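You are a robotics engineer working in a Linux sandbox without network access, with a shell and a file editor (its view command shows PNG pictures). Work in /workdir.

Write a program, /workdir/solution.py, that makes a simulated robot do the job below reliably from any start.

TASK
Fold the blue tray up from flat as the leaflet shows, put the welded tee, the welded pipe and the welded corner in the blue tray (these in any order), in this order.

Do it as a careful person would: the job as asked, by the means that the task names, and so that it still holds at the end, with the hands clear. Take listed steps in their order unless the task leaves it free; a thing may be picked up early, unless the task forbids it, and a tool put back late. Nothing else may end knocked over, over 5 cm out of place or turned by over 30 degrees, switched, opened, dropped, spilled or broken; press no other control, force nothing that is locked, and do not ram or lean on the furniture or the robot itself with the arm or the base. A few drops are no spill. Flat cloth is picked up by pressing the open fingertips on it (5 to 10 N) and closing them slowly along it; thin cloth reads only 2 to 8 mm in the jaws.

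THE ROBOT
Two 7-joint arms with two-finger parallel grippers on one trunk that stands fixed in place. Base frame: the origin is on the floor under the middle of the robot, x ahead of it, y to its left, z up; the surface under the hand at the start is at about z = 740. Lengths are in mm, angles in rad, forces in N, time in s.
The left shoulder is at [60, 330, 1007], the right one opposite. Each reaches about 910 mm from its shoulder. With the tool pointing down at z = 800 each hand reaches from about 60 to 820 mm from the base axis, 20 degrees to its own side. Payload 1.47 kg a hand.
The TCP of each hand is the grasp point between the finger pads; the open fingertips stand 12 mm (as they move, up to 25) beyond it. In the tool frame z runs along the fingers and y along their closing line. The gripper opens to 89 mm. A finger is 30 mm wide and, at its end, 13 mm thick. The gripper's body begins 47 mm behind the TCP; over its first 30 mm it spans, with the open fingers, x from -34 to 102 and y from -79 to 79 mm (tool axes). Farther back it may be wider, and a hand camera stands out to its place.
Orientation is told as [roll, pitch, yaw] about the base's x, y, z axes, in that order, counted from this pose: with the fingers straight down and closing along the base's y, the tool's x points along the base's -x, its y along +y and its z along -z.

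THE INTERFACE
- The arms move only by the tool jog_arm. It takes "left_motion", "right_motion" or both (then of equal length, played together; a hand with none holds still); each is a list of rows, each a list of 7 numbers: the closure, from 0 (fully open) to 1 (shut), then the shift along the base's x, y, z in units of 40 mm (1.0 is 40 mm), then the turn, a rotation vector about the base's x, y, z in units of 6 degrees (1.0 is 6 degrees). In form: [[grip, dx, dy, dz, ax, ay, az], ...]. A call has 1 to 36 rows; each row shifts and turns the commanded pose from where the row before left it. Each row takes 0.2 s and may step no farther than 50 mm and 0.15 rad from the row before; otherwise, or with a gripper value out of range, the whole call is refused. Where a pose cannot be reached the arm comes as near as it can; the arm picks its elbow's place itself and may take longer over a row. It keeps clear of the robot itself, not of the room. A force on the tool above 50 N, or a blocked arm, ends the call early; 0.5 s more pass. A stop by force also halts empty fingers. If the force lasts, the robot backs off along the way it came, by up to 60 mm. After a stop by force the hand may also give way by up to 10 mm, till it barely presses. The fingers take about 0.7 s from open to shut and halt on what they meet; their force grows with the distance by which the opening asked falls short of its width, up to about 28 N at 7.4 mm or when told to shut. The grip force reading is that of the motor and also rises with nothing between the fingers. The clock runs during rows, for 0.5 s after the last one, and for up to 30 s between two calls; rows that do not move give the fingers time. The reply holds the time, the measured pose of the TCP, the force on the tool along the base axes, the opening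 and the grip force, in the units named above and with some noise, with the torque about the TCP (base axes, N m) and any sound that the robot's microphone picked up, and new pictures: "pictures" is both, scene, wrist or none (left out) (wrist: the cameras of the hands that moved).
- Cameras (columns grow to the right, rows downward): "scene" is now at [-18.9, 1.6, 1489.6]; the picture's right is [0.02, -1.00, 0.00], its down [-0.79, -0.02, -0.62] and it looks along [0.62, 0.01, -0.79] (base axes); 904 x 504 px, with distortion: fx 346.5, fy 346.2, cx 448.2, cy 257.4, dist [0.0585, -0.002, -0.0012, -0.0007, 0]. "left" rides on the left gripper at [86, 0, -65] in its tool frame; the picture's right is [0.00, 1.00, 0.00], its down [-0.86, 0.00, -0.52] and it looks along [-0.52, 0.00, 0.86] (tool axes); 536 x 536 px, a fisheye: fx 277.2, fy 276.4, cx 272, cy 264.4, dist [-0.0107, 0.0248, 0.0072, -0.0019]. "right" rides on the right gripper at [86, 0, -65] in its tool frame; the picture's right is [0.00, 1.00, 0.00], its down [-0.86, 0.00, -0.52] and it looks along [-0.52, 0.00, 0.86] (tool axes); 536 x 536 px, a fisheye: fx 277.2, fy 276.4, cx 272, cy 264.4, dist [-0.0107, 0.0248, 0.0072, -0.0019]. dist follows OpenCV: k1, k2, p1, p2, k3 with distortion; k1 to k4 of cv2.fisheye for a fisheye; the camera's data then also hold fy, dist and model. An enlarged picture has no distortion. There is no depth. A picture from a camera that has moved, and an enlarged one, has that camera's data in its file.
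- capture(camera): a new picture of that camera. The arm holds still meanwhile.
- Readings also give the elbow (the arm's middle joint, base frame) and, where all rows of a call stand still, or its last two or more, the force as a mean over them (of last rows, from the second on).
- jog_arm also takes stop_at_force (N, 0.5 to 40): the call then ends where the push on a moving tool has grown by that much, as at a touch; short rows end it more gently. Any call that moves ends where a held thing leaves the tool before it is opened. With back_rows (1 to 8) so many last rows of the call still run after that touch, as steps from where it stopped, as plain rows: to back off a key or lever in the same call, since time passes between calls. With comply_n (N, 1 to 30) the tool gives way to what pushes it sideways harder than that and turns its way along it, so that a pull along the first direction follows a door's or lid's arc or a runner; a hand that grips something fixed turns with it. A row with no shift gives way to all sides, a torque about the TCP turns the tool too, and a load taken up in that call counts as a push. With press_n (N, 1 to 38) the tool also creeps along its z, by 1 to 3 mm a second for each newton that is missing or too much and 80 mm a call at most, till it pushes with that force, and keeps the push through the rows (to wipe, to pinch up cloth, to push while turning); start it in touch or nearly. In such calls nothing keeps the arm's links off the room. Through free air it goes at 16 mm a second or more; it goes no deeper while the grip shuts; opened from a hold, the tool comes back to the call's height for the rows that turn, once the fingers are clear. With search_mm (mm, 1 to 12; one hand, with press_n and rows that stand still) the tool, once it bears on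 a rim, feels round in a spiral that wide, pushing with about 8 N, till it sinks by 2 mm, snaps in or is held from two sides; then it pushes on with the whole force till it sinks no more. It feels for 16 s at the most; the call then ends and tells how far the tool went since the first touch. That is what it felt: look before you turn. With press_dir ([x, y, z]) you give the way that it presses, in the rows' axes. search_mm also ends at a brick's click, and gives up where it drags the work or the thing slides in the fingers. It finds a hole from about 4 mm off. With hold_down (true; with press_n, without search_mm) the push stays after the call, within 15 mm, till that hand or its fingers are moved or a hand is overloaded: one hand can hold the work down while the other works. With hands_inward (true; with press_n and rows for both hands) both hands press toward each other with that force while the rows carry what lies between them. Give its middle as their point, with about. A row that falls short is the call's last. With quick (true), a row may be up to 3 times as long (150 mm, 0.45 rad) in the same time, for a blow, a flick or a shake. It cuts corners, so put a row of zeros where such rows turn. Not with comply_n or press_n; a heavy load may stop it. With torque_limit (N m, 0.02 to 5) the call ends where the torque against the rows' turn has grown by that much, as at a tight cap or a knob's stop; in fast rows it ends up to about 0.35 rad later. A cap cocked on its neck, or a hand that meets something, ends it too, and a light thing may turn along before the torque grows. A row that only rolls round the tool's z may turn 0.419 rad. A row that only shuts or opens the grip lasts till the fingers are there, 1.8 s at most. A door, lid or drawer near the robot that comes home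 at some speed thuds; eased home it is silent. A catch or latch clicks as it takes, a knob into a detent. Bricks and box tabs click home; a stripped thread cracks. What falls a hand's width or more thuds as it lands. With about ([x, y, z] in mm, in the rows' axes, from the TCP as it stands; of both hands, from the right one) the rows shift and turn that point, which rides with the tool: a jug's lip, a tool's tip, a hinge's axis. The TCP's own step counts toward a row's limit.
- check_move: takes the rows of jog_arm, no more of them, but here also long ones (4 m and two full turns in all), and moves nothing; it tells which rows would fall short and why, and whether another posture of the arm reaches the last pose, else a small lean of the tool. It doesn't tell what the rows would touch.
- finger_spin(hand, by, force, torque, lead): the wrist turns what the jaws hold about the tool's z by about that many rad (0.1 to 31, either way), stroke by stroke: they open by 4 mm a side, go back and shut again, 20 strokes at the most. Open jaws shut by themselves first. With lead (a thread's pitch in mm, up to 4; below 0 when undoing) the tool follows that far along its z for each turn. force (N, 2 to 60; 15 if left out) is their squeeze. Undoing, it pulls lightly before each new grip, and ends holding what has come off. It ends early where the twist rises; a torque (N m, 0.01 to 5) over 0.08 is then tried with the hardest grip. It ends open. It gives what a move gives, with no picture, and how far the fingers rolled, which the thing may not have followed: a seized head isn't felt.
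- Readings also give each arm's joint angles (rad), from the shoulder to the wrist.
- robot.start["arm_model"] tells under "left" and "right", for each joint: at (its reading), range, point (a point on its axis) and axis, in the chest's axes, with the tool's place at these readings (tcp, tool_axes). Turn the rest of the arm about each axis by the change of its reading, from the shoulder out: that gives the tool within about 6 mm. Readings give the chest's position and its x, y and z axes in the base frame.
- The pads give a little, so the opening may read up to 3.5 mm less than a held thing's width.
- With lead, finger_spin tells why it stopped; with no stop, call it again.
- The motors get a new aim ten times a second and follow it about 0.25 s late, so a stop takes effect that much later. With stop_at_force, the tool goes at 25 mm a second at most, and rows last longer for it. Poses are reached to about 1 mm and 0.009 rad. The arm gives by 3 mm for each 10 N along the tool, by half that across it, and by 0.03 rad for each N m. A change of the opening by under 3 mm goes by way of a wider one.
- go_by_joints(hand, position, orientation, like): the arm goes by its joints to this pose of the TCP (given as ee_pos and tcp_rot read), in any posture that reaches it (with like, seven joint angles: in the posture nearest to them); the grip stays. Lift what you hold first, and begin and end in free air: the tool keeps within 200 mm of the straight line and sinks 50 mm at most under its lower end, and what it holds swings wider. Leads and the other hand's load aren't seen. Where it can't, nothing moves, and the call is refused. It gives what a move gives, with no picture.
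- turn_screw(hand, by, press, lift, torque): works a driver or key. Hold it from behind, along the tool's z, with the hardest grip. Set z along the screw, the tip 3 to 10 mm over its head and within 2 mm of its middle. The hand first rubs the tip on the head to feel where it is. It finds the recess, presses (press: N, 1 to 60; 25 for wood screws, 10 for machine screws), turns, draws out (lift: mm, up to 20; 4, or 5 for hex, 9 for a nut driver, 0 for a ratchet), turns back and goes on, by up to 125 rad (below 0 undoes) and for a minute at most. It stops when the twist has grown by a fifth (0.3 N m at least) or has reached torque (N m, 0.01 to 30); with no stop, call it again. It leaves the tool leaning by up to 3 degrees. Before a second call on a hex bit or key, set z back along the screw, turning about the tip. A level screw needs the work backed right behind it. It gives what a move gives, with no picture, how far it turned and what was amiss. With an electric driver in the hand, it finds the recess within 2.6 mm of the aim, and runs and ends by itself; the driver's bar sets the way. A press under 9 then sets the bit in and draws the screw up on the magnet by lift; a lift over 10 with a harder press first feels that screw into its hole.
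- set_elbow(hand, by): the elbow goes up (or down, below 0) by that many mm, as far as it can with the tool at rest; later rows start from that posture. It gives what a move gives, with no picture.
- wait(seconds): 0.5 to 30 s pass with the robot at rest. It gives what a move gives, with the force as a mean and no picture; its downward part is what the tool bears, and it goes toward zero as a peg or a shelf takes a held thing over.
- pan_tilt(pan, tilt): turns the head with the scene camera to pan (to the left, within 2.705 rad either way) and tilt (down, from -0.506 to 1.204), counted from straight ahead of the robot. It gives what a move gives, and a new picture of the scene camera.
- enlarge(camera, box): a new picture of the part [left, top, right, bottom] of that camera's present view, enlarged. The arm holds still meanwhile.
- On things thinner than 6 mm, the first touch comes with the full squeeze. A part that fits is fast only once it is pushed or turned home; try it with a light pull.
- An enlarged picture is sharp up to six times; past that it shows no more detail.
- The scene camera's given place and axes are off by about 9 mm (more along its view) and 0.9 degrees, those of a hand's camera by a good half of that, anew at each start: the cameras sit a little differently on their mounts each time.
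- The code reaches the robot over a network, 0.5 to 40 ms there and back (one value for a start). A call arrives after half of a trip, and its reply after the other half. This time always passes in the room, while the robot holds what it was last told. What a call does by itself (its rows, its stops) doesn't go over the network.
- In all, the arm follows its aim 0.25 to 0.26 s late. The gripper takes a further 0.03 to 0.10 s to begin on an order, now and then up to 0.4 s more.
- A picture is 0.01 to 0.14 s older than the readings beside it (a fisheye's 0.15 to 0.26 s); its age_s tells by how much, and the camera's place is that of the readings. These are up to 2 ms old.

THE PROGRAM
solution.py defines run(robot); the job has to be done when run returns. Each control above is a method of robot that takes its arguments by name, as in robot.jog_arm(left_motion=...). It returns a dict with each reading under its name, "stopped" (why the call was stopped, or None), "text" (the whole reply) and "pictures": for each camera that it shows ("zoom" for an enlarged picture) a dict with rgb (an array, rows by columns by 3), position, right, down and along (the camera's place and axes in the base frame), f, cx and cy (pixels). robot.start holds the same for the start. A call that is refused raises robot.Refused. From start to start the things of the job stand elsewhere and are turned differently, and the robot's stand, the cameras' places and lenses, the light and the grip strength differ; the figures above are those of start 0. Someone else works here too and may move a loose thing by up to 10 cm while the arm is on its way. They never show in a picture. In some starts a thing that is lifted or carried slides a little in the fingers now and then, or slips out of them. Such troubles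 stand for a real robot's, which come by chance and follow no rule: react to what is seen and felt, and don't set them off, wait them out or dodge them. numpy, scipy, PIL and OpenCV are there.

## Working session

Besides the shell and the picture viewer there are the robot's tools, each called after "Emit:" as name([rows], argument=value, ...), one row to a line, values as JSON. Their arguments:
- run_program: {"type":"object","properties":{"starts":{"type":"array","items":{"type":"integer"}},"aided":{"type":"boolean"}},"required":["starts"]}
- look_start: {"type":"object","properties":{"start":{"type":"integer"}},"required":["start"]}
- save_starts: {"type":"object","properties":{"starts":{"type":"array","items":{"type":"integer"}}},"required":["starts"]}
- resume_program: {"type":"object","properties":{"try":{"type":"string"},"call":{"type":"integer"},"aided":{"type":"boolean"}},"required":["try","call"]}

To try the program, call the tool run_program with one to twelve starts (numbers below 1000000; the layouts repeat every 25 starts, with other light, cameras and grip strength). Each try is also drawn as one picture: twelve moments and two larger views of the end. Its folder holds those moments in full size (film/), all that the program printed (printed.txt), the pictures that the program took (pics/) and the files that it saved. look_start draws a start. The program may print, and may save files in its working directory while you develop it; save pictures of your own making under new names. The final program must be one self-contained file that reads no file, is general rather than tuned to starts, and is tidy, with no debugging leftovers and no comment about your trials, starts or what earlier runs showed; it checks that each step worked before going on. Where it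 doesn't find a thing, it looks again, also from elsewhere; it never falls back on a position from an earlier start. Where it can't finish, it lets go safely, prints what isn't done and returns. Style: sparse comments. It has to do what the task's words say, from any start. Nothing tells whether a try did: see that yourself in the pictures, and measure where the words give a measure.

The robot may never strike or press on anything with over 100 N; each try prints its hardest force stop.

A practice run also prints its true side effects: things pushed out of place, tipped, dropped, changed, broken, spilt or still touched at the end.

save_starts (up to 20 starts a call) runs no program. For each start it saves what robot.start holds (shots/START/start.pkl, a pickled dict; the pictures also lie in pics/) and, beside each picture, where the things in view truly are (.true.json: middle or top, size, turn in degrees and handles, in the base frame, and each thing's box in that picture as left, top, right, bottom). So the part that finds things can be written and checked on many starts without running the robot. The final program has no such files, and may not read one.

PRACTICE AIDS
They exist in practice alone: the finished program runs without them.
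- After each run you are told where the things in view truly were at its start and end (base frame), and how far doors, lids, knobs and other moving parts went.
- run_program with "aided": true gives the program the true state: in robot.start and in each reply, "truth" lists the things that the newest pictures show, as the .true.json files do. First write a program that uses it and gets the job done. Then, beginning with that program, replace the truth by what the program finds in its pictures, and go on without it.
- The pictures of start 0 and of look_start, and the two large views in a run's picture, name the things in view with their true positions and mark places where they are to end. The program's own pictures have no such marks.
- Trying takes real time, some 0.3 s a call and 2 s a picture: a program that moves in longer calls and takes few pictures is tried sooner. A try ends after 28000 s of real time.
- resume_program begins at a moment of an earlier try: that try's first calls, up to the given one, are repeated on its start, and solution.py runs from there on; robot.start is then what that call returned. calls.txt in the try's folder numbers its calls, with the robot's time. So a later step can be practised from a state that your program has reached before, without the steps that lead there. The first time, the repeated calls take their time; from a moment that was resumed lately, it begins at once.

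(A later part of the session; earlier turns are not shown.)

```bash
cd /workdir/src; cat a_base.py b_tray.py
```

```text
"""Folds the blue tray from its flat blank and puts the three welded parts in it."""
import copy
import re
from collections import Counter
from functools import partial

import cv2
import numpy as np
from scipy.ndimage import map_coordinates
from scipy.optimize import least_squares
from scipy.spatial.transform import Rotation

HANDS = ('left', 'right')
OTHER = {'left': 'right', 'right': 'left'}
SIDE = {'left': 1, 'right': -1}
DOWN = np.diag([-1.0, 1.0, -1.0])
UP = np.array([0.0, 0.0, 1.0])
STILL = [(None, None, None)]
OPENING = 89.0
TABLE = 740.0
POSTURE = [-1.6, 0.6, 1.6, 2.1, -0.5, 1.2, -2.4]
HAND_BODY = [[(-8, 8), (-81, 81), (-100, -36)], [(-38, 38), (-50, 50), (-260, -47)], [(68, 104), (-16, 16), (-104, -60)],
             [(25, 70), (-6, 6), (-130, -90)], [(-67, -30), (-22, 22), (-145, -95)]]
JOINT_GIVE = np.array([0.5, 0.74, 1.66, 2.08, 5.5, 1.77, 0.0]) * 1e-6


class Trouble(Exception):
    """A step went wrong; the hands have to be freed before anything else is tried."""


class GiveUp(Exception):
    """The job cannot be finished."""


def vec(*values):
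    return np.array(values, float)


def sin(degrees):
    return np.sin(np.radians(degrees))


def cos(degrees):
    return np.cos(np.radians(degrees))


def turn(rotvec):
    return Rotation.from_rotvec(rotvec).as_matrix()


def rx(degrees):
    return turn([np.radians(degrees), 0, 0])


def ry(degrees):
    return turn([0, np.radians(degrees), 0])


def rz(degrees):
    return turn([0, 0, np.radians(degrees)])


def wrap(degrees, period=360):
    return (degrees + period / 2) % period - period / 2


def norm(v):
    return np.linalg.norm(v, axis=-1)


def closure(width):
    return float(np.clip(1 - width / OPENING, 0, 1))


def finger_length(grip):
    """How far the fingertips stand beyond the TCP."""
    return np.interp(grip, [0, 0.125, 0.25, 0.375, 0.5, 0.75, 1], [12.4, 16.3, 19.5, 22, 23.9, 25.3, 24.5])


def tip_at(point, rot, grip, finger=0):
    """The waypoint that puts one finger's inner tip edge (0: the middle between both) at a point."""
    return point - rot @ vec(0, finger * OPENING / 2 * (1 - grip), finger_length(grip)), rot, grip


def shoulder(hand):
    return vec(60, 330 * SIDE[hand], TABLE)


def nearer_hand(place):
    return 'left' if place[1] > 0 else 'right'


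def heading(way):
    return np.degrees(np.arctan2(way[1], way[0]))


def wrist_yaw(hand, place, line):
    """The yaw, within the wrist's range at that place, that makes the fingers close along a heading."""
    return wrap(line + 90 - (middle := heading(place - shoulder(hand)) + 100 * SIDE[hand]), 180) + middle


def clearance(pose, points):
    """How far a hand in that pose stays from the points, and all but its fingers from the table."""
    place, rot, grip = pose
    half = OPENING / 2 * (1 - grip)
    boxes = np.array([[(-15, 15), (-half - 13, half + 13), (-5, finger_length(grip))],
                      [(-12, 12), (-half - 30, half + 30), (-47, -5)], *HAND_BODY])
    local = ((points - place) @ rot)[:, None]
    gap = norm(np.maximum(np.maximum(boxes[..., 0] - local, local - boxes[..., 1]), 0)).min(initial=99)
    return min(gap, place[2] - TABLE + (boxes[2:] * rot[2][:, None]).min(axis=2).sum(axis=1).min())


class Arms:
    """Keeps the readings and the commanded poses, and turns waypoints (place, axes, closure) into rows."""

    def __init__(self, robot):
        self.robot = robot
        self.state = dict(robot.start)
        self.aim = {h: self.pose(h) for h in HANDS}
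        self.grip = {h: closure(self.width(h)) for h in HANDS}
        self.clicks = 0

    def call(self, control, **args):
        reply = getattr(self.robot, control)(**args)
        self.state.update(reply)
        self.clicks += sum(line.count('click') for line in reply['text'].split('\n') if line.startswith('heard'))
        return reply

    def pose(self, hand):
        rot = Rotation.from_euler('xyz', self.state[hand + '_tcp_rot']).as_matrix() @ DOWN
        return vec(*self.state[hand + '_ee_pos']), rot

    def force(self, hand):
        return vec(*self.state[hand + '_contact_force'])

    def width(self, hand):
        return self.state[hand + '_gripper_width']

    def joints(self, hand):
        """Point and axis of every joint, from the shoulder out, and the fingertip, in the chest's axes."""
        model = self.state['arm_model'][hand]
        rot, shift, joints = np.eye(3), np.zeros(3), []
        for point, axis, at, now in zip(model['point'], model['axis'], model['at'], self.state[hand + '_joint angles']):
            point, axis = rot @ point + shift, rot @ axis
            joints.append((point, axis))
            step = turn(axis * (now - at))
            rot, shift = step @ rot, step @ (shift - point) + point
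        along = rot @ model['tool_axes'][2]
        return joints, rot @ model['tcp'] + shift + 24 * along, along

    def give(self, hand, force):
        """How far the fingertip yields to a force on it."""
        joints, tip, along = self.joints(hand)
        jacobian = np.array([np.cross(axis, tip - point) for point, axis in joints]).T
        return (jacobian * JOINT_GIVE @ jacobian.T + 0.16 * np.outer(along, along) + 0.04 * np.eye(3)) @ force

    def rows(self, hand, way, step, swing):
        (place, rot), grip = self.aim[hand], self.grip[hand]
        rows = []
        for to_place, to_rot, to_grip in way:
            to_place = place if to_place is None else to_place
            to_rot = rot if to_rot is None else to_rot
            grip = grip if to_grip is None else to_grip
            shift, angle = to_place - place, Rotation.from_matrix(to_rot @ rot.T).as_rotvec()
            count = int(max(1, np.ceil(max(norm(shift) / step, norm(angle) / swing))))
            rows += [[float(v) for v in (grip, *shift / count / 40, *np.degrees(angle) / count / 6)]] * count
            place, rot = to_place, to_rot
        return rows, (place, rot), grip

    def both(self, ways, step=40, swing=0.14, carrying=False):
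        """Plays the hands' waypoints together. False if a carried thing left the fingers."""
        plans = {h: self.rows(h, way, step, swing) for h, way in ways.items()}
        count = max(len(rows) for rows, _, _ in plans.values())
        for hand, (rows, self.aim[hand], self.grip[hand]) in plans.items():
            rows += [[self.grip[hand], 0, 0, 0, 0, 0, 0]] * (count - len(rows))
        for first in range(0, count, 36):
            reply = self.call('jog_arm', **{h + '_motion': plan[0][first:first + 36] for h, plan in plans.items()})
            short = [float(mm) + 60 * float(rad) for mm, rad in re.findall(r'short by ([\d.]+) mm and ([\d.]+) rad', reply['text'])]
            stopped = reply['stopped'] or ('out of reach' if max(short, default=0) > 6 else None)
            if not stopped:
                continue
            self.aim.update({h: self.pose(h) for h in plans})
            if 'left the tool' not in stopped:
                raise Trouble(stopped)
            if carrying:
                return False
            return self.both({h: [(*plan[1], plan[2])] for h, plan in plans.items()}, step, swing)
        return True

    def move(self, hand, *way, **how):
        return self.both({hand: way}, **how)

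    def feel(self, hand, place, force):
        """Goes toward a place till something is touched. Returns how far short of it the hand stopped."""
        rows, self.aim[hand], _ = self.rows(hand, [(place, None, None)], 5, 1)
        reply = self.call('jog_arm', stop_at_force=force, **{hand + '_motion': rows})
        if reply['stopped']:
            self.aim[hand] = self.pose(hand)
        return norm(self.aim[hand][0] - place)

    def reaches(self, hand, *way):
        rows = self.rows(hand, way, 150, 0.5)[0]
        return 'every row is in reach' in self.robot.check_move(**{hand + '_motion': rows})['text']

    def settle(self, *hands):
        """In free air: takes the poses that the hands really have as the commanded ones."""
        self.both({h: STILL * 2 for h in hands})
        self.aim.update({h: self.pose(h) for h in hands})

    def unwind(self, hand, place, rot):
        """Goes to a pose in free air by the joints, into the arm's usual posture."""
        angles = Rotation.from_matrix(rot @ DOWN).as_euler('xyz')
        self.call('go_by_joints', hand=hand, position=place.tolist(), orientation=angles.tolist(), like=POSTURE)
        self.settle(hand)

    def rest(self, *hands):
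        """Puts hands out to the sides, where their cameras look at the middle of the table."""
        for hand in hands:
            side, here = SIDE[hand], self.pose(hand)[0]
            place = vec(440, 460 * side, 1000)
            if norm(here - place) < 5:
                continue
            if here[2] < 1000:
                try:
                    self.move(hand, (vec(*here[:2], max(here[2], 900)), None, None), (vec(480, 300 * side, 980), None, 0))
                except Trouble:
                    pass
            self.unwind(hand, place, rx(-40 * side) @ rz(15 * side) @ DOWN)

    def withdraw(self):
        """Opens the fingers a little and takes both hands straight up, whatever they were doing."""
        for hand in HANDS:
            for _ in range(4):
                place, rot = self.aim[hand] = self.pose(hand)
                if place[2] > TABLE + 125:
                    break
                try:
                    self.move(hand, (None, None, closure(self.width(hand) + 14)), *STILL * 2)
                    self.move(hand, (vec(*place[:2], TABLE + 140), None, None), step=15)
                except Trouble:
                    pass


# The blank, in its own axes: x across the tray, y along it. Sides (x) and ends (y) are told by their sign.
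HALF_WIDTH, HALF_LENGTH, CARD = 66.5, 108.0, 3.0
WALL, OUTER, STRIP, INNER = 63.0, 63.5, 7.0, 60.5
EAR_HINGE = 105.0
WALL_EDGE = HALF_WIDTH + WALL
FLAP_EDGE = HALF_LENGTH + OUTER + STRIP + INNER
SIGNS = (1, -1)
CREASES = ([('wall', s) for s in SIGNS] + [('ear', s, e) for s in SIGNS for e in SIGNS]
           + [(name, e) for name in ('outer', 'strip', 'inner') for e in SIGNS])


class Thing:
    """Something that lies on the table at x and y, turned by yaw degrees."""

    def __init__(self, x, y, yaw):
        self.centre, self.yaw, self.rot = vec(x, y, TABLE), yaw, rz(yaw)

    def at(self, x, y, z):
        return self.centre + self.rot @ vec(x, y, z)

    def local(self, points):
        return (points - self.centre) @ self.rot

    def moved(self, x, y, yaw):
        other = copy.copy(self)
        Thing.__init__(other, x, y, yaw)
        return other

    def pose(self):
        return vec(*self.centre[:2], self.yaw)

    def shifted(self, shift):
        return self.moved(*(self.pose() + shift))


class Tray(Thing):
    """The blank, with how far each crease is bent, in degrees."""
    colour, radius = 'blue', 150

    def __init__(self, x, y, yaw, bend=None):
        super().__init__(x, y, yaw)
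        self.bend = bend or dict.fromkeys(CREASES, 0.0)

    def flap(self, end):
        """The slope of the inner wall: 0 when flat, 270 when it hangs down inside."""
        return sum(self.bend[name, end] for name in ('outer', 'strip', 'inner'))

    def hidden(self):
        """The creases that are rolled into an end wall; only then does it stay upright."""
        return [c for c in CREASES if c[0] in ('ear', 'strip', 'inner') and self.bend['outer', c[-1]] > 80]

    def bent(self, bend):
        return Tray(*self.centre[:2], self.yaw, {**self.bend, **bend})

    def panels(self):
        """Each panel's origin and its axes: along its crease, away from it, and out of its inner face."""
        x, y, z = self.rot.T

        def hinged(origin, along, out, normal, angle):
            c, s = cos(angle), sin(angle)
            return origin, np.array([along, out * c + normal * s, normal * c - out * s])

        middle = self.centre + z * CARD / 2
        frames = {('floor',): (middle, self.rot.T)}
        for s in SIGNS:
            origin, axes = frames['wall', s] = hinged(middle + s * HALF_WIDTH * x, y, s * x, z, self.bend['wall', s])
            for e in SIGNS:
                frames['ear', s, e] = hinged(origin + e * EAR_HINGE * y, axes[1], e * y, axes[2], self.bend['ear', s, e])
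            origin, axes = middle, np.array([x, s * y, z])
            for name, length in (('outer', HALF_LENGTH), ('strip', OUTER), ('inner', STRIP)):
                origin, axes = frames[name, s] = hinged(origin + length * axes[1], *axes, self.bend[name, s])
        return frames

    def solids(self):
        return [origin + OUTLINES[name[0]] @ axes[:2] for name, (origin, axes) in self.panels().items()]

    def covers(self, point):
        """Whether a point lies well within the flat blank."""
        x, y = np.abs(self.local(point)[:2])
        return (x < WALL_EDGE - 12 and y < 155) or (x < 52 and y < FLAP_EDGE - 12)

    def points(self):
        return np.vstack([origin + RIMS[name[0]][:, :2] @ axes[:2] for name, (origin, axes) in self.panels().items()])


def rim(corners, spacing=6):
    """Points along a polygon's sides, each with the way that its side runs."""
    corners = np.array(corners, float)
    points = []
    for start, stop in zip(corners, np.roll(corners, -1, axis=0)):
        count = int(norm(stop - start) / spacing)
        points += [[*(start + (stop - start) * (i + 0.5) / count), *(stop - start) / norm(stop - start)]
                   for i in range(count)]
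    return np.array(points)


def rectangle(x0, y0, x1, y1):
    return [(x0, y0), (x1, y0), (x1, y1), (x0, y1)]


OUTLINES = {'floor': rectangle(-HALF_WIDTH, -HALF_LENGTH, HALF_WIDTH, HALF_LENGTH),
            'wall': rectangle(-106.3, -1.5, 106.3, WALL),
            'ear': [(3.8, -1.5), (60.9, -1.5), (58.3, 37.5), (45, 62.2), (7.1, 62.2), (3.8, 58.1)],
            'outer': rectangle(-67.3, -1.5, 67.3, OUTER + 1.3),
            'strip': rectangle(-63.3, -1.5, 63.3, STRIP + 1.5),
            'inner': [(-63.3, 0), (63.3, 0), (60, INNER), (-60, INNER)]}
RIMS = {name: rim(corners) for name, corners in OUTLINES.items()}
RIMS['floor'] = np.vstack([rim(rectangle(35.5 * s - 14, 101.5 * e - 2.4, 35.5 * s + 14, 101.5 * e + 2.4)[::-1])
                           for s in SIGNS for e in SIGNS])


# Each part is a prism: its length, the convex pieces of its profile, and the rolls in which it can lie (None: on end).
PRISMS = {'tee': (56, [rectangle(-20, -18, 20, -12), rectangle(-3, -12, 3, 18)], (0, 119.5, None)),
          'pipe': (40, [[(16.2 * cos(a), 16.2 * sin(a)) for a in range(0, 360, 20)]], (None, 0)),
          'corner': (36, [rectangle(-20, -20, 20, -14), rectangle(-20, -14, -14, 20)], (None, 0, 225))}
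LEAVES = {'tee': [(0, 6, 0, 6)], 'corner': [(9, -17, 90, 6), (-17, 9, 0, 6)],
          'pipe': [(0, 0, yaw, 32) for yaw in range(0, 180, 30)]}


class Part(Thing):
    colour, radius = 'steel', 25

    def __init__(self, name, roll, x, y, yaw):
        super().__init__(x, y, yaw)
        self.name, self.roll = name, roll
        self.length, profile, rolls = PRISMS[name]
        self.usual = roll == rolls[0]
        lie = np.eye(3) if roll is None else rx(90) @ rz(roll)
        pieces = [np.array([(*corner, z) for corner in piece for z in (-self.length / 2, self.length / 2)]) @ lie.T
                  for piece in profile]
        low, high = np.vstack(pieces).min(axis=0), np.vstack(pieces).max(axis=0)
        self.pieces = [piece - ((low[0] + high[0]) / 2, 0, low[2]) for piece in pieces]
        self.height = high[2] - low[2]

    def solids(self):
        return [self.centre + piece @ self.rot.T for piece in self.pieces]

    def points(self):
        shares = np.linspace(0, 1, 5)[:, None, None, None]
        return np.vstack([(shares * s + (1 - shares) * s[:, None]).reshape(-1, 3) for s in self.solids()])

    def grasps(self):
        """Where the fingertips may close on it: the point between them, the heading of their line, the width."""
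        if self.roll is None:
            return [(self.at(x, y, self.height - 25), self.yaw + yaw, width) for x, y, yaw, width in LEAVES[self.name]]
        by_ends = self.at(0, 0, 4), self.yaw + 90, self.length
        if self.name == 'corner' and self.roll == 0:
            by_ends = self.at(-8, 0, 4), *by_ends[1:]
        if self.name == 'corner':
            return [by_ends]
        if self.name == 'pipe':
            return [(self.at(0, 0, 5), self.yaw, 32), by_ends]
        return [(self.at(0, 0, 13), self.yaw, 6), by_ends] if self.usual else [by_ends]


class Leaflet(Thing):
    """An easel, told by the middle of its foot. Its board leans back along its x."""
    HALF, DEPTH, SLOPE, LEAN = 210, 193, 297, 27

    def points(self):
        return np.array([self.at(up * sin(self.LEAN), y, up * cos(self.LEAN))
                         for up in np.linspace(0, self.SLOPE, 20) for y in np.linspace(-self.HALF, self.HALF, 29)])

    def solids(self):
        base = [self.at(self.DEPTH, s * self.HALF, 0) for s in SIGNS]
        return [np.vstack([self.points()[[0, 28, -29, -1]], base])]
```

Emit:
run_program(starts=[22,9,8,19], aided=true)

```text
start 22: the program ran to its end; ended at 3280 s after 1169 calls; force stops 7, the hardest at 50 N; side effects: none; picture: runs/091_start22/film.png
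truly, at the start (base frame, mm): blue tray middle [597.0, 22.0, 743.0], turned -138.0 degrees; welded tee middle [548.0, 405.0, 758.0], turned -66.0 degrees; blue tray inside top [599.0, 19.0, 745.0], turned -138.0 degrees; welded pipe middle [683.0, -272.0, 760.0], turned 153.0 degrees; welded corner middle [650.0, -200.0, 758.0], turned -83.0 degrees; blue tray left front ear middle [632.0, 184.0, 741.0], turned to 0.0 degrees (shut 90.0, open 0.0); blue tray front wall middle [531.0, 95.0, 741.0], turned to 1.6 degrees (shut 90.0, open 0.0); blue tray left outer wall middle [700.0, 116.0, 744.0], turned to 0.5 degrees (shut 90.0, open 0.0); blue tray left wall top middle [726.0, 139.0, 744.0], turned to 1.0 degrees (shut 90.0, open 0.0); blue tray left inner wall middle [752.0, 162.0, 746.0], turned to 1.0 degrees (shut 90.0, open 0.0); blue tray right front ear middle [432.0, 3.0, 742.0], turned to 0.1 degrees (shut 90.0, open 0.0); blue tray right inner wall middle [441.0, -118.0, 743.0], turned to 0.0 degrees (shut 90.0, open 0.0); blue tray left back ear middle [761.0, 41.0, 746.0], turned to 1.1 degrees (shut 90.0, open 0.0); blue tray right wall top middle [467.0, -95.0, 743.0], turned to 0.0 degrees (shut 90.0, open 0.0); blue tray back wall middle [662.0, -51.0, 746.0], turned to -1.0 degrees (shut 90.0, open 0.0); blue tray right outer wall middle [493.0, -72.0, 743.0], turned to -0.0 degrees (shut 90.0, open 0.0)
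truly, at the end (base frame, mm): blue tray middle [544.0, 226.0, 742.0], turned -159.0 degrees; welded tee middle [548.0, 405.0, 758.0], turned -66.0 degrees; blue tray inside top [545.0, 222.0, 744.0], turned -159.0 degrees; welded pipe middle [683.0, -272.0, 760.0], turned 153.0 degrees; welded corner middle [650.0, -200.0, 758.0], turned -83.0 degrees; blue tray front wall middle [509.0, 317.0, 743.0], turned to 0.3 degrees (shut 90.0, open 0.0); blue tray right front ear middle [383.0, 267.0, 743.0], turned to 0.1 degrees (shut 90.0, open 0.0); blue tray left front ear middle [635.0, 364.0, 743.0], turned to -0.0 degrees (shut 90.0, open 0.0); long apron middle [604.0, -651.0, 767.0], turned 0.0 degrees; long apron middle [604.0, -697.0, 767.0], turned 0.0 degrees; blue tray right outer wall middle [413.0, 175.0, 742.0], turned to 0.0 degrees (shut 90.0, open 0.0); blue tray left outer wall middle [675.0, 276.0, 743.0], turned to 1.2 degrees (shut 90.0, open 0.0); blue tray right wall top middle [381.0, 163.0, 742.0], turned to 1.1 degrees (shut 90.0, open 0.0); long rib middle [604.0, -743.0, 767.0], turned 0.0 degrees; blue tray left wall top middle [707.0, 289.0, 744.0], turned to 0.8 degrees (shut 90.0, open 0.0); blue tray right inner wall middle [349.0, 150.0, 743.0], turned to 0.0 degrees (shut 90.0, open 0.0)
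truly, parts that move: blue tray left front ear turns from 90 (shut) to 0 (open) degrees: 0 at the start, -0.6 to 0.2 on the way, -0 at the end; blue tray front wall turns from 90 (shut) to 0 (open) degrees: 1.6 at the start, -0.6 to 1.6 on the way, 0.3 at the end; blue tray left outer wall turns from 90 (shut) to 0 (open) degrees: 0.5 at the start, -0.8 to 1.8 on the way, 1.2 at the end; blue tray left wall top turns from 90 (shut) to 0 (open) degrees: 1 at the start, -0.3 to 4.8 on the way, 0.8 at the end; blue tray left inner wall turns from 90 (shut) to 0 (open) degrees: 1 at the start, -1.6 to 3.8 on the way, -0.4 at the end; blue tray right front ear turns from 90 (shut) to 0 (open) degrees: 0.1 at the start, -1.9 to 0.5 on the way, 0.1 at the end; blue tray right inner wall turns from 90 (shut) to 0 (open) degrees: 0 at the start, -0.1 to 0.4 on the way, 0 at the end; blue tray left back ear turns from 90 (shut) to 0 (open) degrees: 1.1 at the start, -1.3 to 1.6 on the way, 0.1 at the end
== 1123 t=3269 T 548 223 -68 strip=-8 L 821 118 31 s:1@209 i:60@173 | true T 544 226 -69

start 9: the program ran to its end; ended at 997 s after 648 calls; force stops 0; side effects: none; picture: runs/091_start9/film.png
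truly, at the start (base frame, mm): blue tray middle [564.0, 167.0, 742.0], turned -134.0 degrees; welded tee middle [512.0, 396.0, 758.0], turned -21.0 degrees; blue tray inside top [566.0, 165.0, 744.0], turned -134.0 degrees; welded pipe middle [649.0, -130.0, 760.0], turned -80.0 degrees; welded corner middle [604.0, -58.0, 758.0], turned -148.0 degrees; blue tray left front ear middle [588.0, 332.0, 742.0], turned to -0.0 degrees (shut 90.0, open 0.0); blue tray right inner wall middle [418.0, 17.0, 742.0], turned to -0.0 degrees (shut 90.0, open 0.0); blue tray front wall middle [493.0, 236.0, 742.0], turned to 0.8 degrees (shut 90.0, open 0.0); blue tray right back ear middle [539.0, 3.0, 745.0], turned to -0.0 degrees (shut 90.0, open 0.0); blue tray right wall top middle [442.0, 42.0, 742.0], turned to -0.0 degrees (shut 90.0, open 0.0); blue tray right outer wall middle [466.0, 67.0, 742.0], turned to 0.1 degrees (shut 90.0, open 0.0); blue tray left outer wall middle [661.0, 268.0, 744.0], turned to 2.7 degrees (shut 90.0, open 0.0); blue tray left wall top middle [685.0, 293.0, 745.0], turned to -0.6 degrees (shut 90.0, open 0.0); blue tray left inner wall middle [709.0, 318.0, 746.0], turned to -1.3 degrees (shut 90.0, open 0.0); blue tray right front ear middle [400.0, 138.0, 742.0], turned to 0.4 degrees (shut 90.0, open 0.0); blue tray back wall middle [634.0, 99.0, 745.0], turned to 2.2 degrees (shut 90.0, open 0.0)
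truly, at the end (base frame, mm): blue tray middle [576.0, 120.0, 742.0], turned -130.0 degrees; welded tee middle [512.0, 396.0, 758.0], turned -21.0 degrees; blue tray inside top [579.0, 118.0, 744.0], turned -130.0 degrees; welded pipe middle [649.0, -130.0, 760.0], turned -80.0 degrees; welded corner middle [617.0, -77.0, 758.0], turned -132.0 degrees; blue tray right inner wall middle [442.0, -41.0, 743.0], turned to -0.1 degrees (shut 90.0, open 0.0); blue tray right wall top middle [464.0, -14.0, 742.0], turned to 0.4 degrees (shut 90.0, open 0.0); blue tray right back ear middle [564.0, -45.0, 744.0], turned to 0.0 degrees (shut 90.0, open 0.0); blue tray right outer wall middle [486.0, 12.0, 742.0], turned to 0.0 degrees (shut 90.0, open 0.0); blue tray right front ear middle [415.0, 78.0, 742.0], turned to 0.4 degrees (shut 90.0, open 0.0); blue tray left front ear middle [587.0, 286.0, 742.0], turned to 0.1 degrees (shut 90.0, open 0.0); blue tray back wall middle [651.0, 58.0, 745.0], turned to 1.5 degrees (shut 90.0, open 0.0); blue tray front wall middle [500.0, 183.0, 742.0], turned to 0.9 degrees (shut 90.0, open 0.0); blue tray left outer wall middle [665.0, 228.0, 744.0], turned to 2.1 degrees (shut 90.0, open 0.0); blue tray left wall top middle [687.0, 255.0, 745.0], turned to 0.2 degrees (shut 90.0, open 0.0); blue tray left inner wall middle [709.0, 282.0, 745.0], turned to -1.5 degrees (shut 90.0, open 0.0)
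truly, parts that move: blue tray left front ear turns from 90 (shut) to 0 (open) degrees: -0 at the start, -0 to 0.2 on the way, 0.1 at the end; blue tray right inner wall turns from 90 (shut) to 0 (open) degrees: -0 at the start, -0.1 to -0 on the way, -0.1 at the end; blue tray front wall turns from 90 (shut) to 0 (open) degrees: 0.8 at the start, 0.5 to 1.1 on the way, 0.9 at the end; blue tray right back ear turns from 90 (shut) to 0 (open) degrees: -0 at the start, -0.2 to 0.2 on the way, 0 at the end; blue tray right wall top turns from 90 (shut) to 0 (open) degrees: -0 at the start, -0 to 1 on the way, 0.4 at the end; blue tray right outer wall turns from 90 (shut) to 0 (open) degrees: 0.1 at the start, -0.1 to 0.8 on the way, 0 at the end; blue tray left outer wall turns from 90 (shut) to 0 (open) degrees: 2.7 at the start, 1.2 to 2.9 on the way, 2.1 at the end; blue tray left wall top turns from 90 (shut) to 0 (open) degrees: -0.6 at the start, -0.7 to 1.3 on the way, 0.2 at the end

start 8: the program ran to its end; ended at 1364 s after 747 calls; force stops 4, the hardest at 50 N; side effects: none; picture: runs/091_start8/film.png
truly, at the start (base frame, mm): blue tray middle [591.0, 93.0, 747.0], turned 152.0 degrees; welded tee middle [625.0, 297.0, 758.0], turned -92.0 degrees; blue tray inside top [589.0, 89.0, 748.0], turned 152.0 degrees; welded pipe middle [433.0, -477.0, 760.0], turned 106.0 degrees; welded corner middle [765.0, -255.0, 758.0], turned 69.0 degrees; blue tray right wall top middle [436.0, 174.0, 753.0], turned to -0.1 degrees (shut 90.0, open 0.0); blue tray right inner wall middle [406.0, 190.0, 754.0], turned to -0.0 degrees (shut 90.0, open 0.0); blue tray right outer wall middle [467.0, 157.0, 752.0], turned to -0.5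 degrees (shut 90.0, open 0.0); blue tray right back ear middle [426.0, 69.0, 751.0], turned to 0.1 degrees (shut 90.0, open 0.0); blue tray right front ear middle [516.0, 241.0, 752.0], turned to -0.2 degrees (shut 90.0, open 0.0); blue tray back wall middle [545.0, 6.0, 746.0], turned to 0.5 degrees (shut 90.0, open 0.0); blue tray front wall middle [636.0, 180.0, 747.0], turned to -1.7 degrees (shut 90.0, open 0.0); blue tray left back ear middle [665.0, -56.0, 742.0], turned to 2.0 degrees (shut 90.0, open 0.0)
truly, at the end (base frame, mm): blue tray middle [589.0, 53.0, 743.0], turned 155.0 degrees; welded tee middle [624.0, 333.0, 758.0], turned -83.0 degrees; blue tray inside top [587.0, 49.0, 745.0], turned 155.0 degrees; welded pipe middle [433.0, -477.0, 760.0], turned 106.0 degrees; welded corner middle [729.0, -258.0, 758.0], turned 77.0 degrees; blue tray right front ear middle [507.0, 197.0, 746.0], turned to -0.2 degrees (shut 90.0, open 0.0); blue tray right inner wall middle [399.0, 141.0, 743.0], turned to -0.2 degrees (shut 90.0, open 0.0); blue tray right wall top middle [430.0, 126.0, 743.0], turned to -0.0 degrees (shut 90.0, open 0.0); blue tray right outer wall middle [461.0, 112.0, 743.0], turned to 0.0 degrees (shut 90.0, open 0.0); blue tray front wall middle [630.0, 142.0, 746.0], turned to -0.2 degrees (shut 90.0, open 0.0)
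truly, parts that move: blue tray right wall top turns from 90 (shut) to 0 (open) degrees: -0.1 at the start, -0.3 to 1.5 on the way, -0 at the end; blue tray right inner wall turns from 90 (shut) to 0 (open) degrees: -0 at the start, -0.3 to 1 on the way, -0.2 at the end; blue tray right outer wall turns from 90 (shut) to 0 (open) degrees: -0.5 at the start, -1 to 1.2 on the way, 0 at the end; blue tray right back ear turns from 90 (shut) to 0 (open) degrees: 0.1 at the start, -0.1 to 1.1 on the way, 0.1 at the end; blue tray right front ear turns from 90 (shut) to 0 (open) degrees: -0.2 at the start, -0.7 to 1.2 on the way, -0.2 at the end; blue tray back wall turns from 90 (shut) to 0 (open) degrees: 0.5 at the start, -0.1 to 1.8 on the way, 1.7 at the end; blue tray front wall turns from 90 (shut) to 0 (open) degrees: -1.7 at the start, -2.1 to 0.2 on the way, -0.2 at the end; blue tray left back ear turns from 90 (shut) to 0 (open) degrees: 2 at the start, -0.3 to 4.9 on the way, 0.4 at the end
== 702 t=1358 T 584 39 64 ear=-18 L 770 -25 10 e:27@88 o:8@50 s:12@42 i:58@2 | true T 589 53 65

start 19: the program ran to its end; ended at 1588 s after 1072 calls; force stops 0; side effects: none; picture: runs/091_start19/film.png
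truly, at the start (base frame, mm): blue tray middle [666.0, -18.0, 742.0], turned 92.0 degrees; welded tee middle [434.0, 114.0, 758.0], turned 158.0 degrees; blue tray inside top [662.0, -18.0, 744.0], turned 92.0 degrees; welded pipe middle [454.0, -385.0, 760.0], turned -40.0 degrees; welded corner middle [608.0, -392.0, 758.0], turned -89.0 degrees; blue tray left back ear middle [573.0, -155.0, 742.0], turned to 0.0 degrees (shut 90.0, open 0.0); blue tray left inner wall middle [672.0, -227.0, 742.0], turned to -0.0 degrees (shut 90.0, open 0.0); blue tray left wall top middle [671.0, -192.0, 742.0], turned to -0.0 degrees (shut 90.0, open 0.0); blue tray left outer wall middle [670.0, -158.0, 742.0], turned to -0.0 degrees (shut 90.0, open 0.0); blue tray right back ear middle [565.0, 114.0, 742.0], turned to -0.0 degrees (shut 90.0, open 0.0); blue tray back wall middle [567.0, -21.0, 742.0], turned to 0.0 degrees (shut 90.0, open 0.0); blue tray left front ear middle [766.0, -149.0, 743.0], turned to -0.0 degrees (shut 90.0, open 0.0); blue tray right outer wall middle [661.0, 122.0, 742.0], turned to -0.0 degrees (shut 90.0, open 0.0); blue tray right wall top middle [660.0, 157.0, 742.0], turned to -0.0 degrees (shut 90.0, open 0.0)
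truly, at the end (base frame, mm): blue tray middle [650.0, 31.0, 743.0], turned 73.0 degrees; welded tee middle [434.0, 114.0, 758.0], turned 158.0 degrees; blue tray inside top [647.0, 32.0, 745.0], turned 73.0 degrees; welded pipe middle [454.0, -385.0, 760.0], turned -40.0 degrees; welded corner middle [608.0, -392.0, 758.0], turned -89.0 degrees; blue tray right back ear middle [598.0, 189.0, 745.0], turned to 0.5 degrees (shut 90.0, open 0.0); long apron middle [604.0, -751.0, 767.0], turned 0.0 degrees; blue tray left inner wall middle [588.0, -169.0, 742.0], turned to -0.0 degrees (shut 90.0, open 0.0); blue tray right inner wall middle [713.0, 231.0, 746.0], turned to -0.1 degrees (shut 90.0, open 0.0); long apron middle [604.0, -797.0, 767.0], turned 0.0 degrees; blue tray left wall top middle [598.0, -136.0, 742.0], turned to 0.0 degrees (shut 90.0, open 0.0); blue tray right wall top middle [702.0, 198.0, 746.0], turned to -0.1 degrees (shut 90.0, open 0.0)
truly, parts that move: blue tray left back ear turns from 90 (shut) to 0 (open) degrees: 0 at the start, 0 to 1 on the way, 1 at the end; blue tray left inner wall turns from 90 (shut) to 0 (open) degrees: -0 at the start, -0 to -0 on the way, -0 at the end; blue tray left wall top turns from 90 (shut) to 0 (open) degrees: -0 at the start, -0 to -0 on the way, 0 at the end; blue tray left outer wall turns from 90 (shut) to 0 (open) degrees: -0 at the start, -0.1 to 0.9 on the way, 0.9 at the end; blue tray right back ear turns from 90 (shut) to 0 (open) degrees: -0 at the start, -0 to 0.6 on the way, 0.5 at the end; blue tray back wall turns from 90 (shut) to 0 (open) degrees: 0 at the start, -0.1 to 0.9 on the way, -0.1 at the end; blue tray left front ear turns from 90 (shut) to 0 (open) degrees: -0 at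 the start, -0 to 0.9 on the way, 0.9 at the end; blue tray right outer wall turns from 90 (shut) to 0 (open) degrees: -0 at the start, -0 to 0.2 on the way, 0.1 at the end
== 1015 t=1508 T 646 25 -17 ear=25 L 804 -95 16 w:50@175 e:64@203 | true T 650 31 -17 ear=26
```

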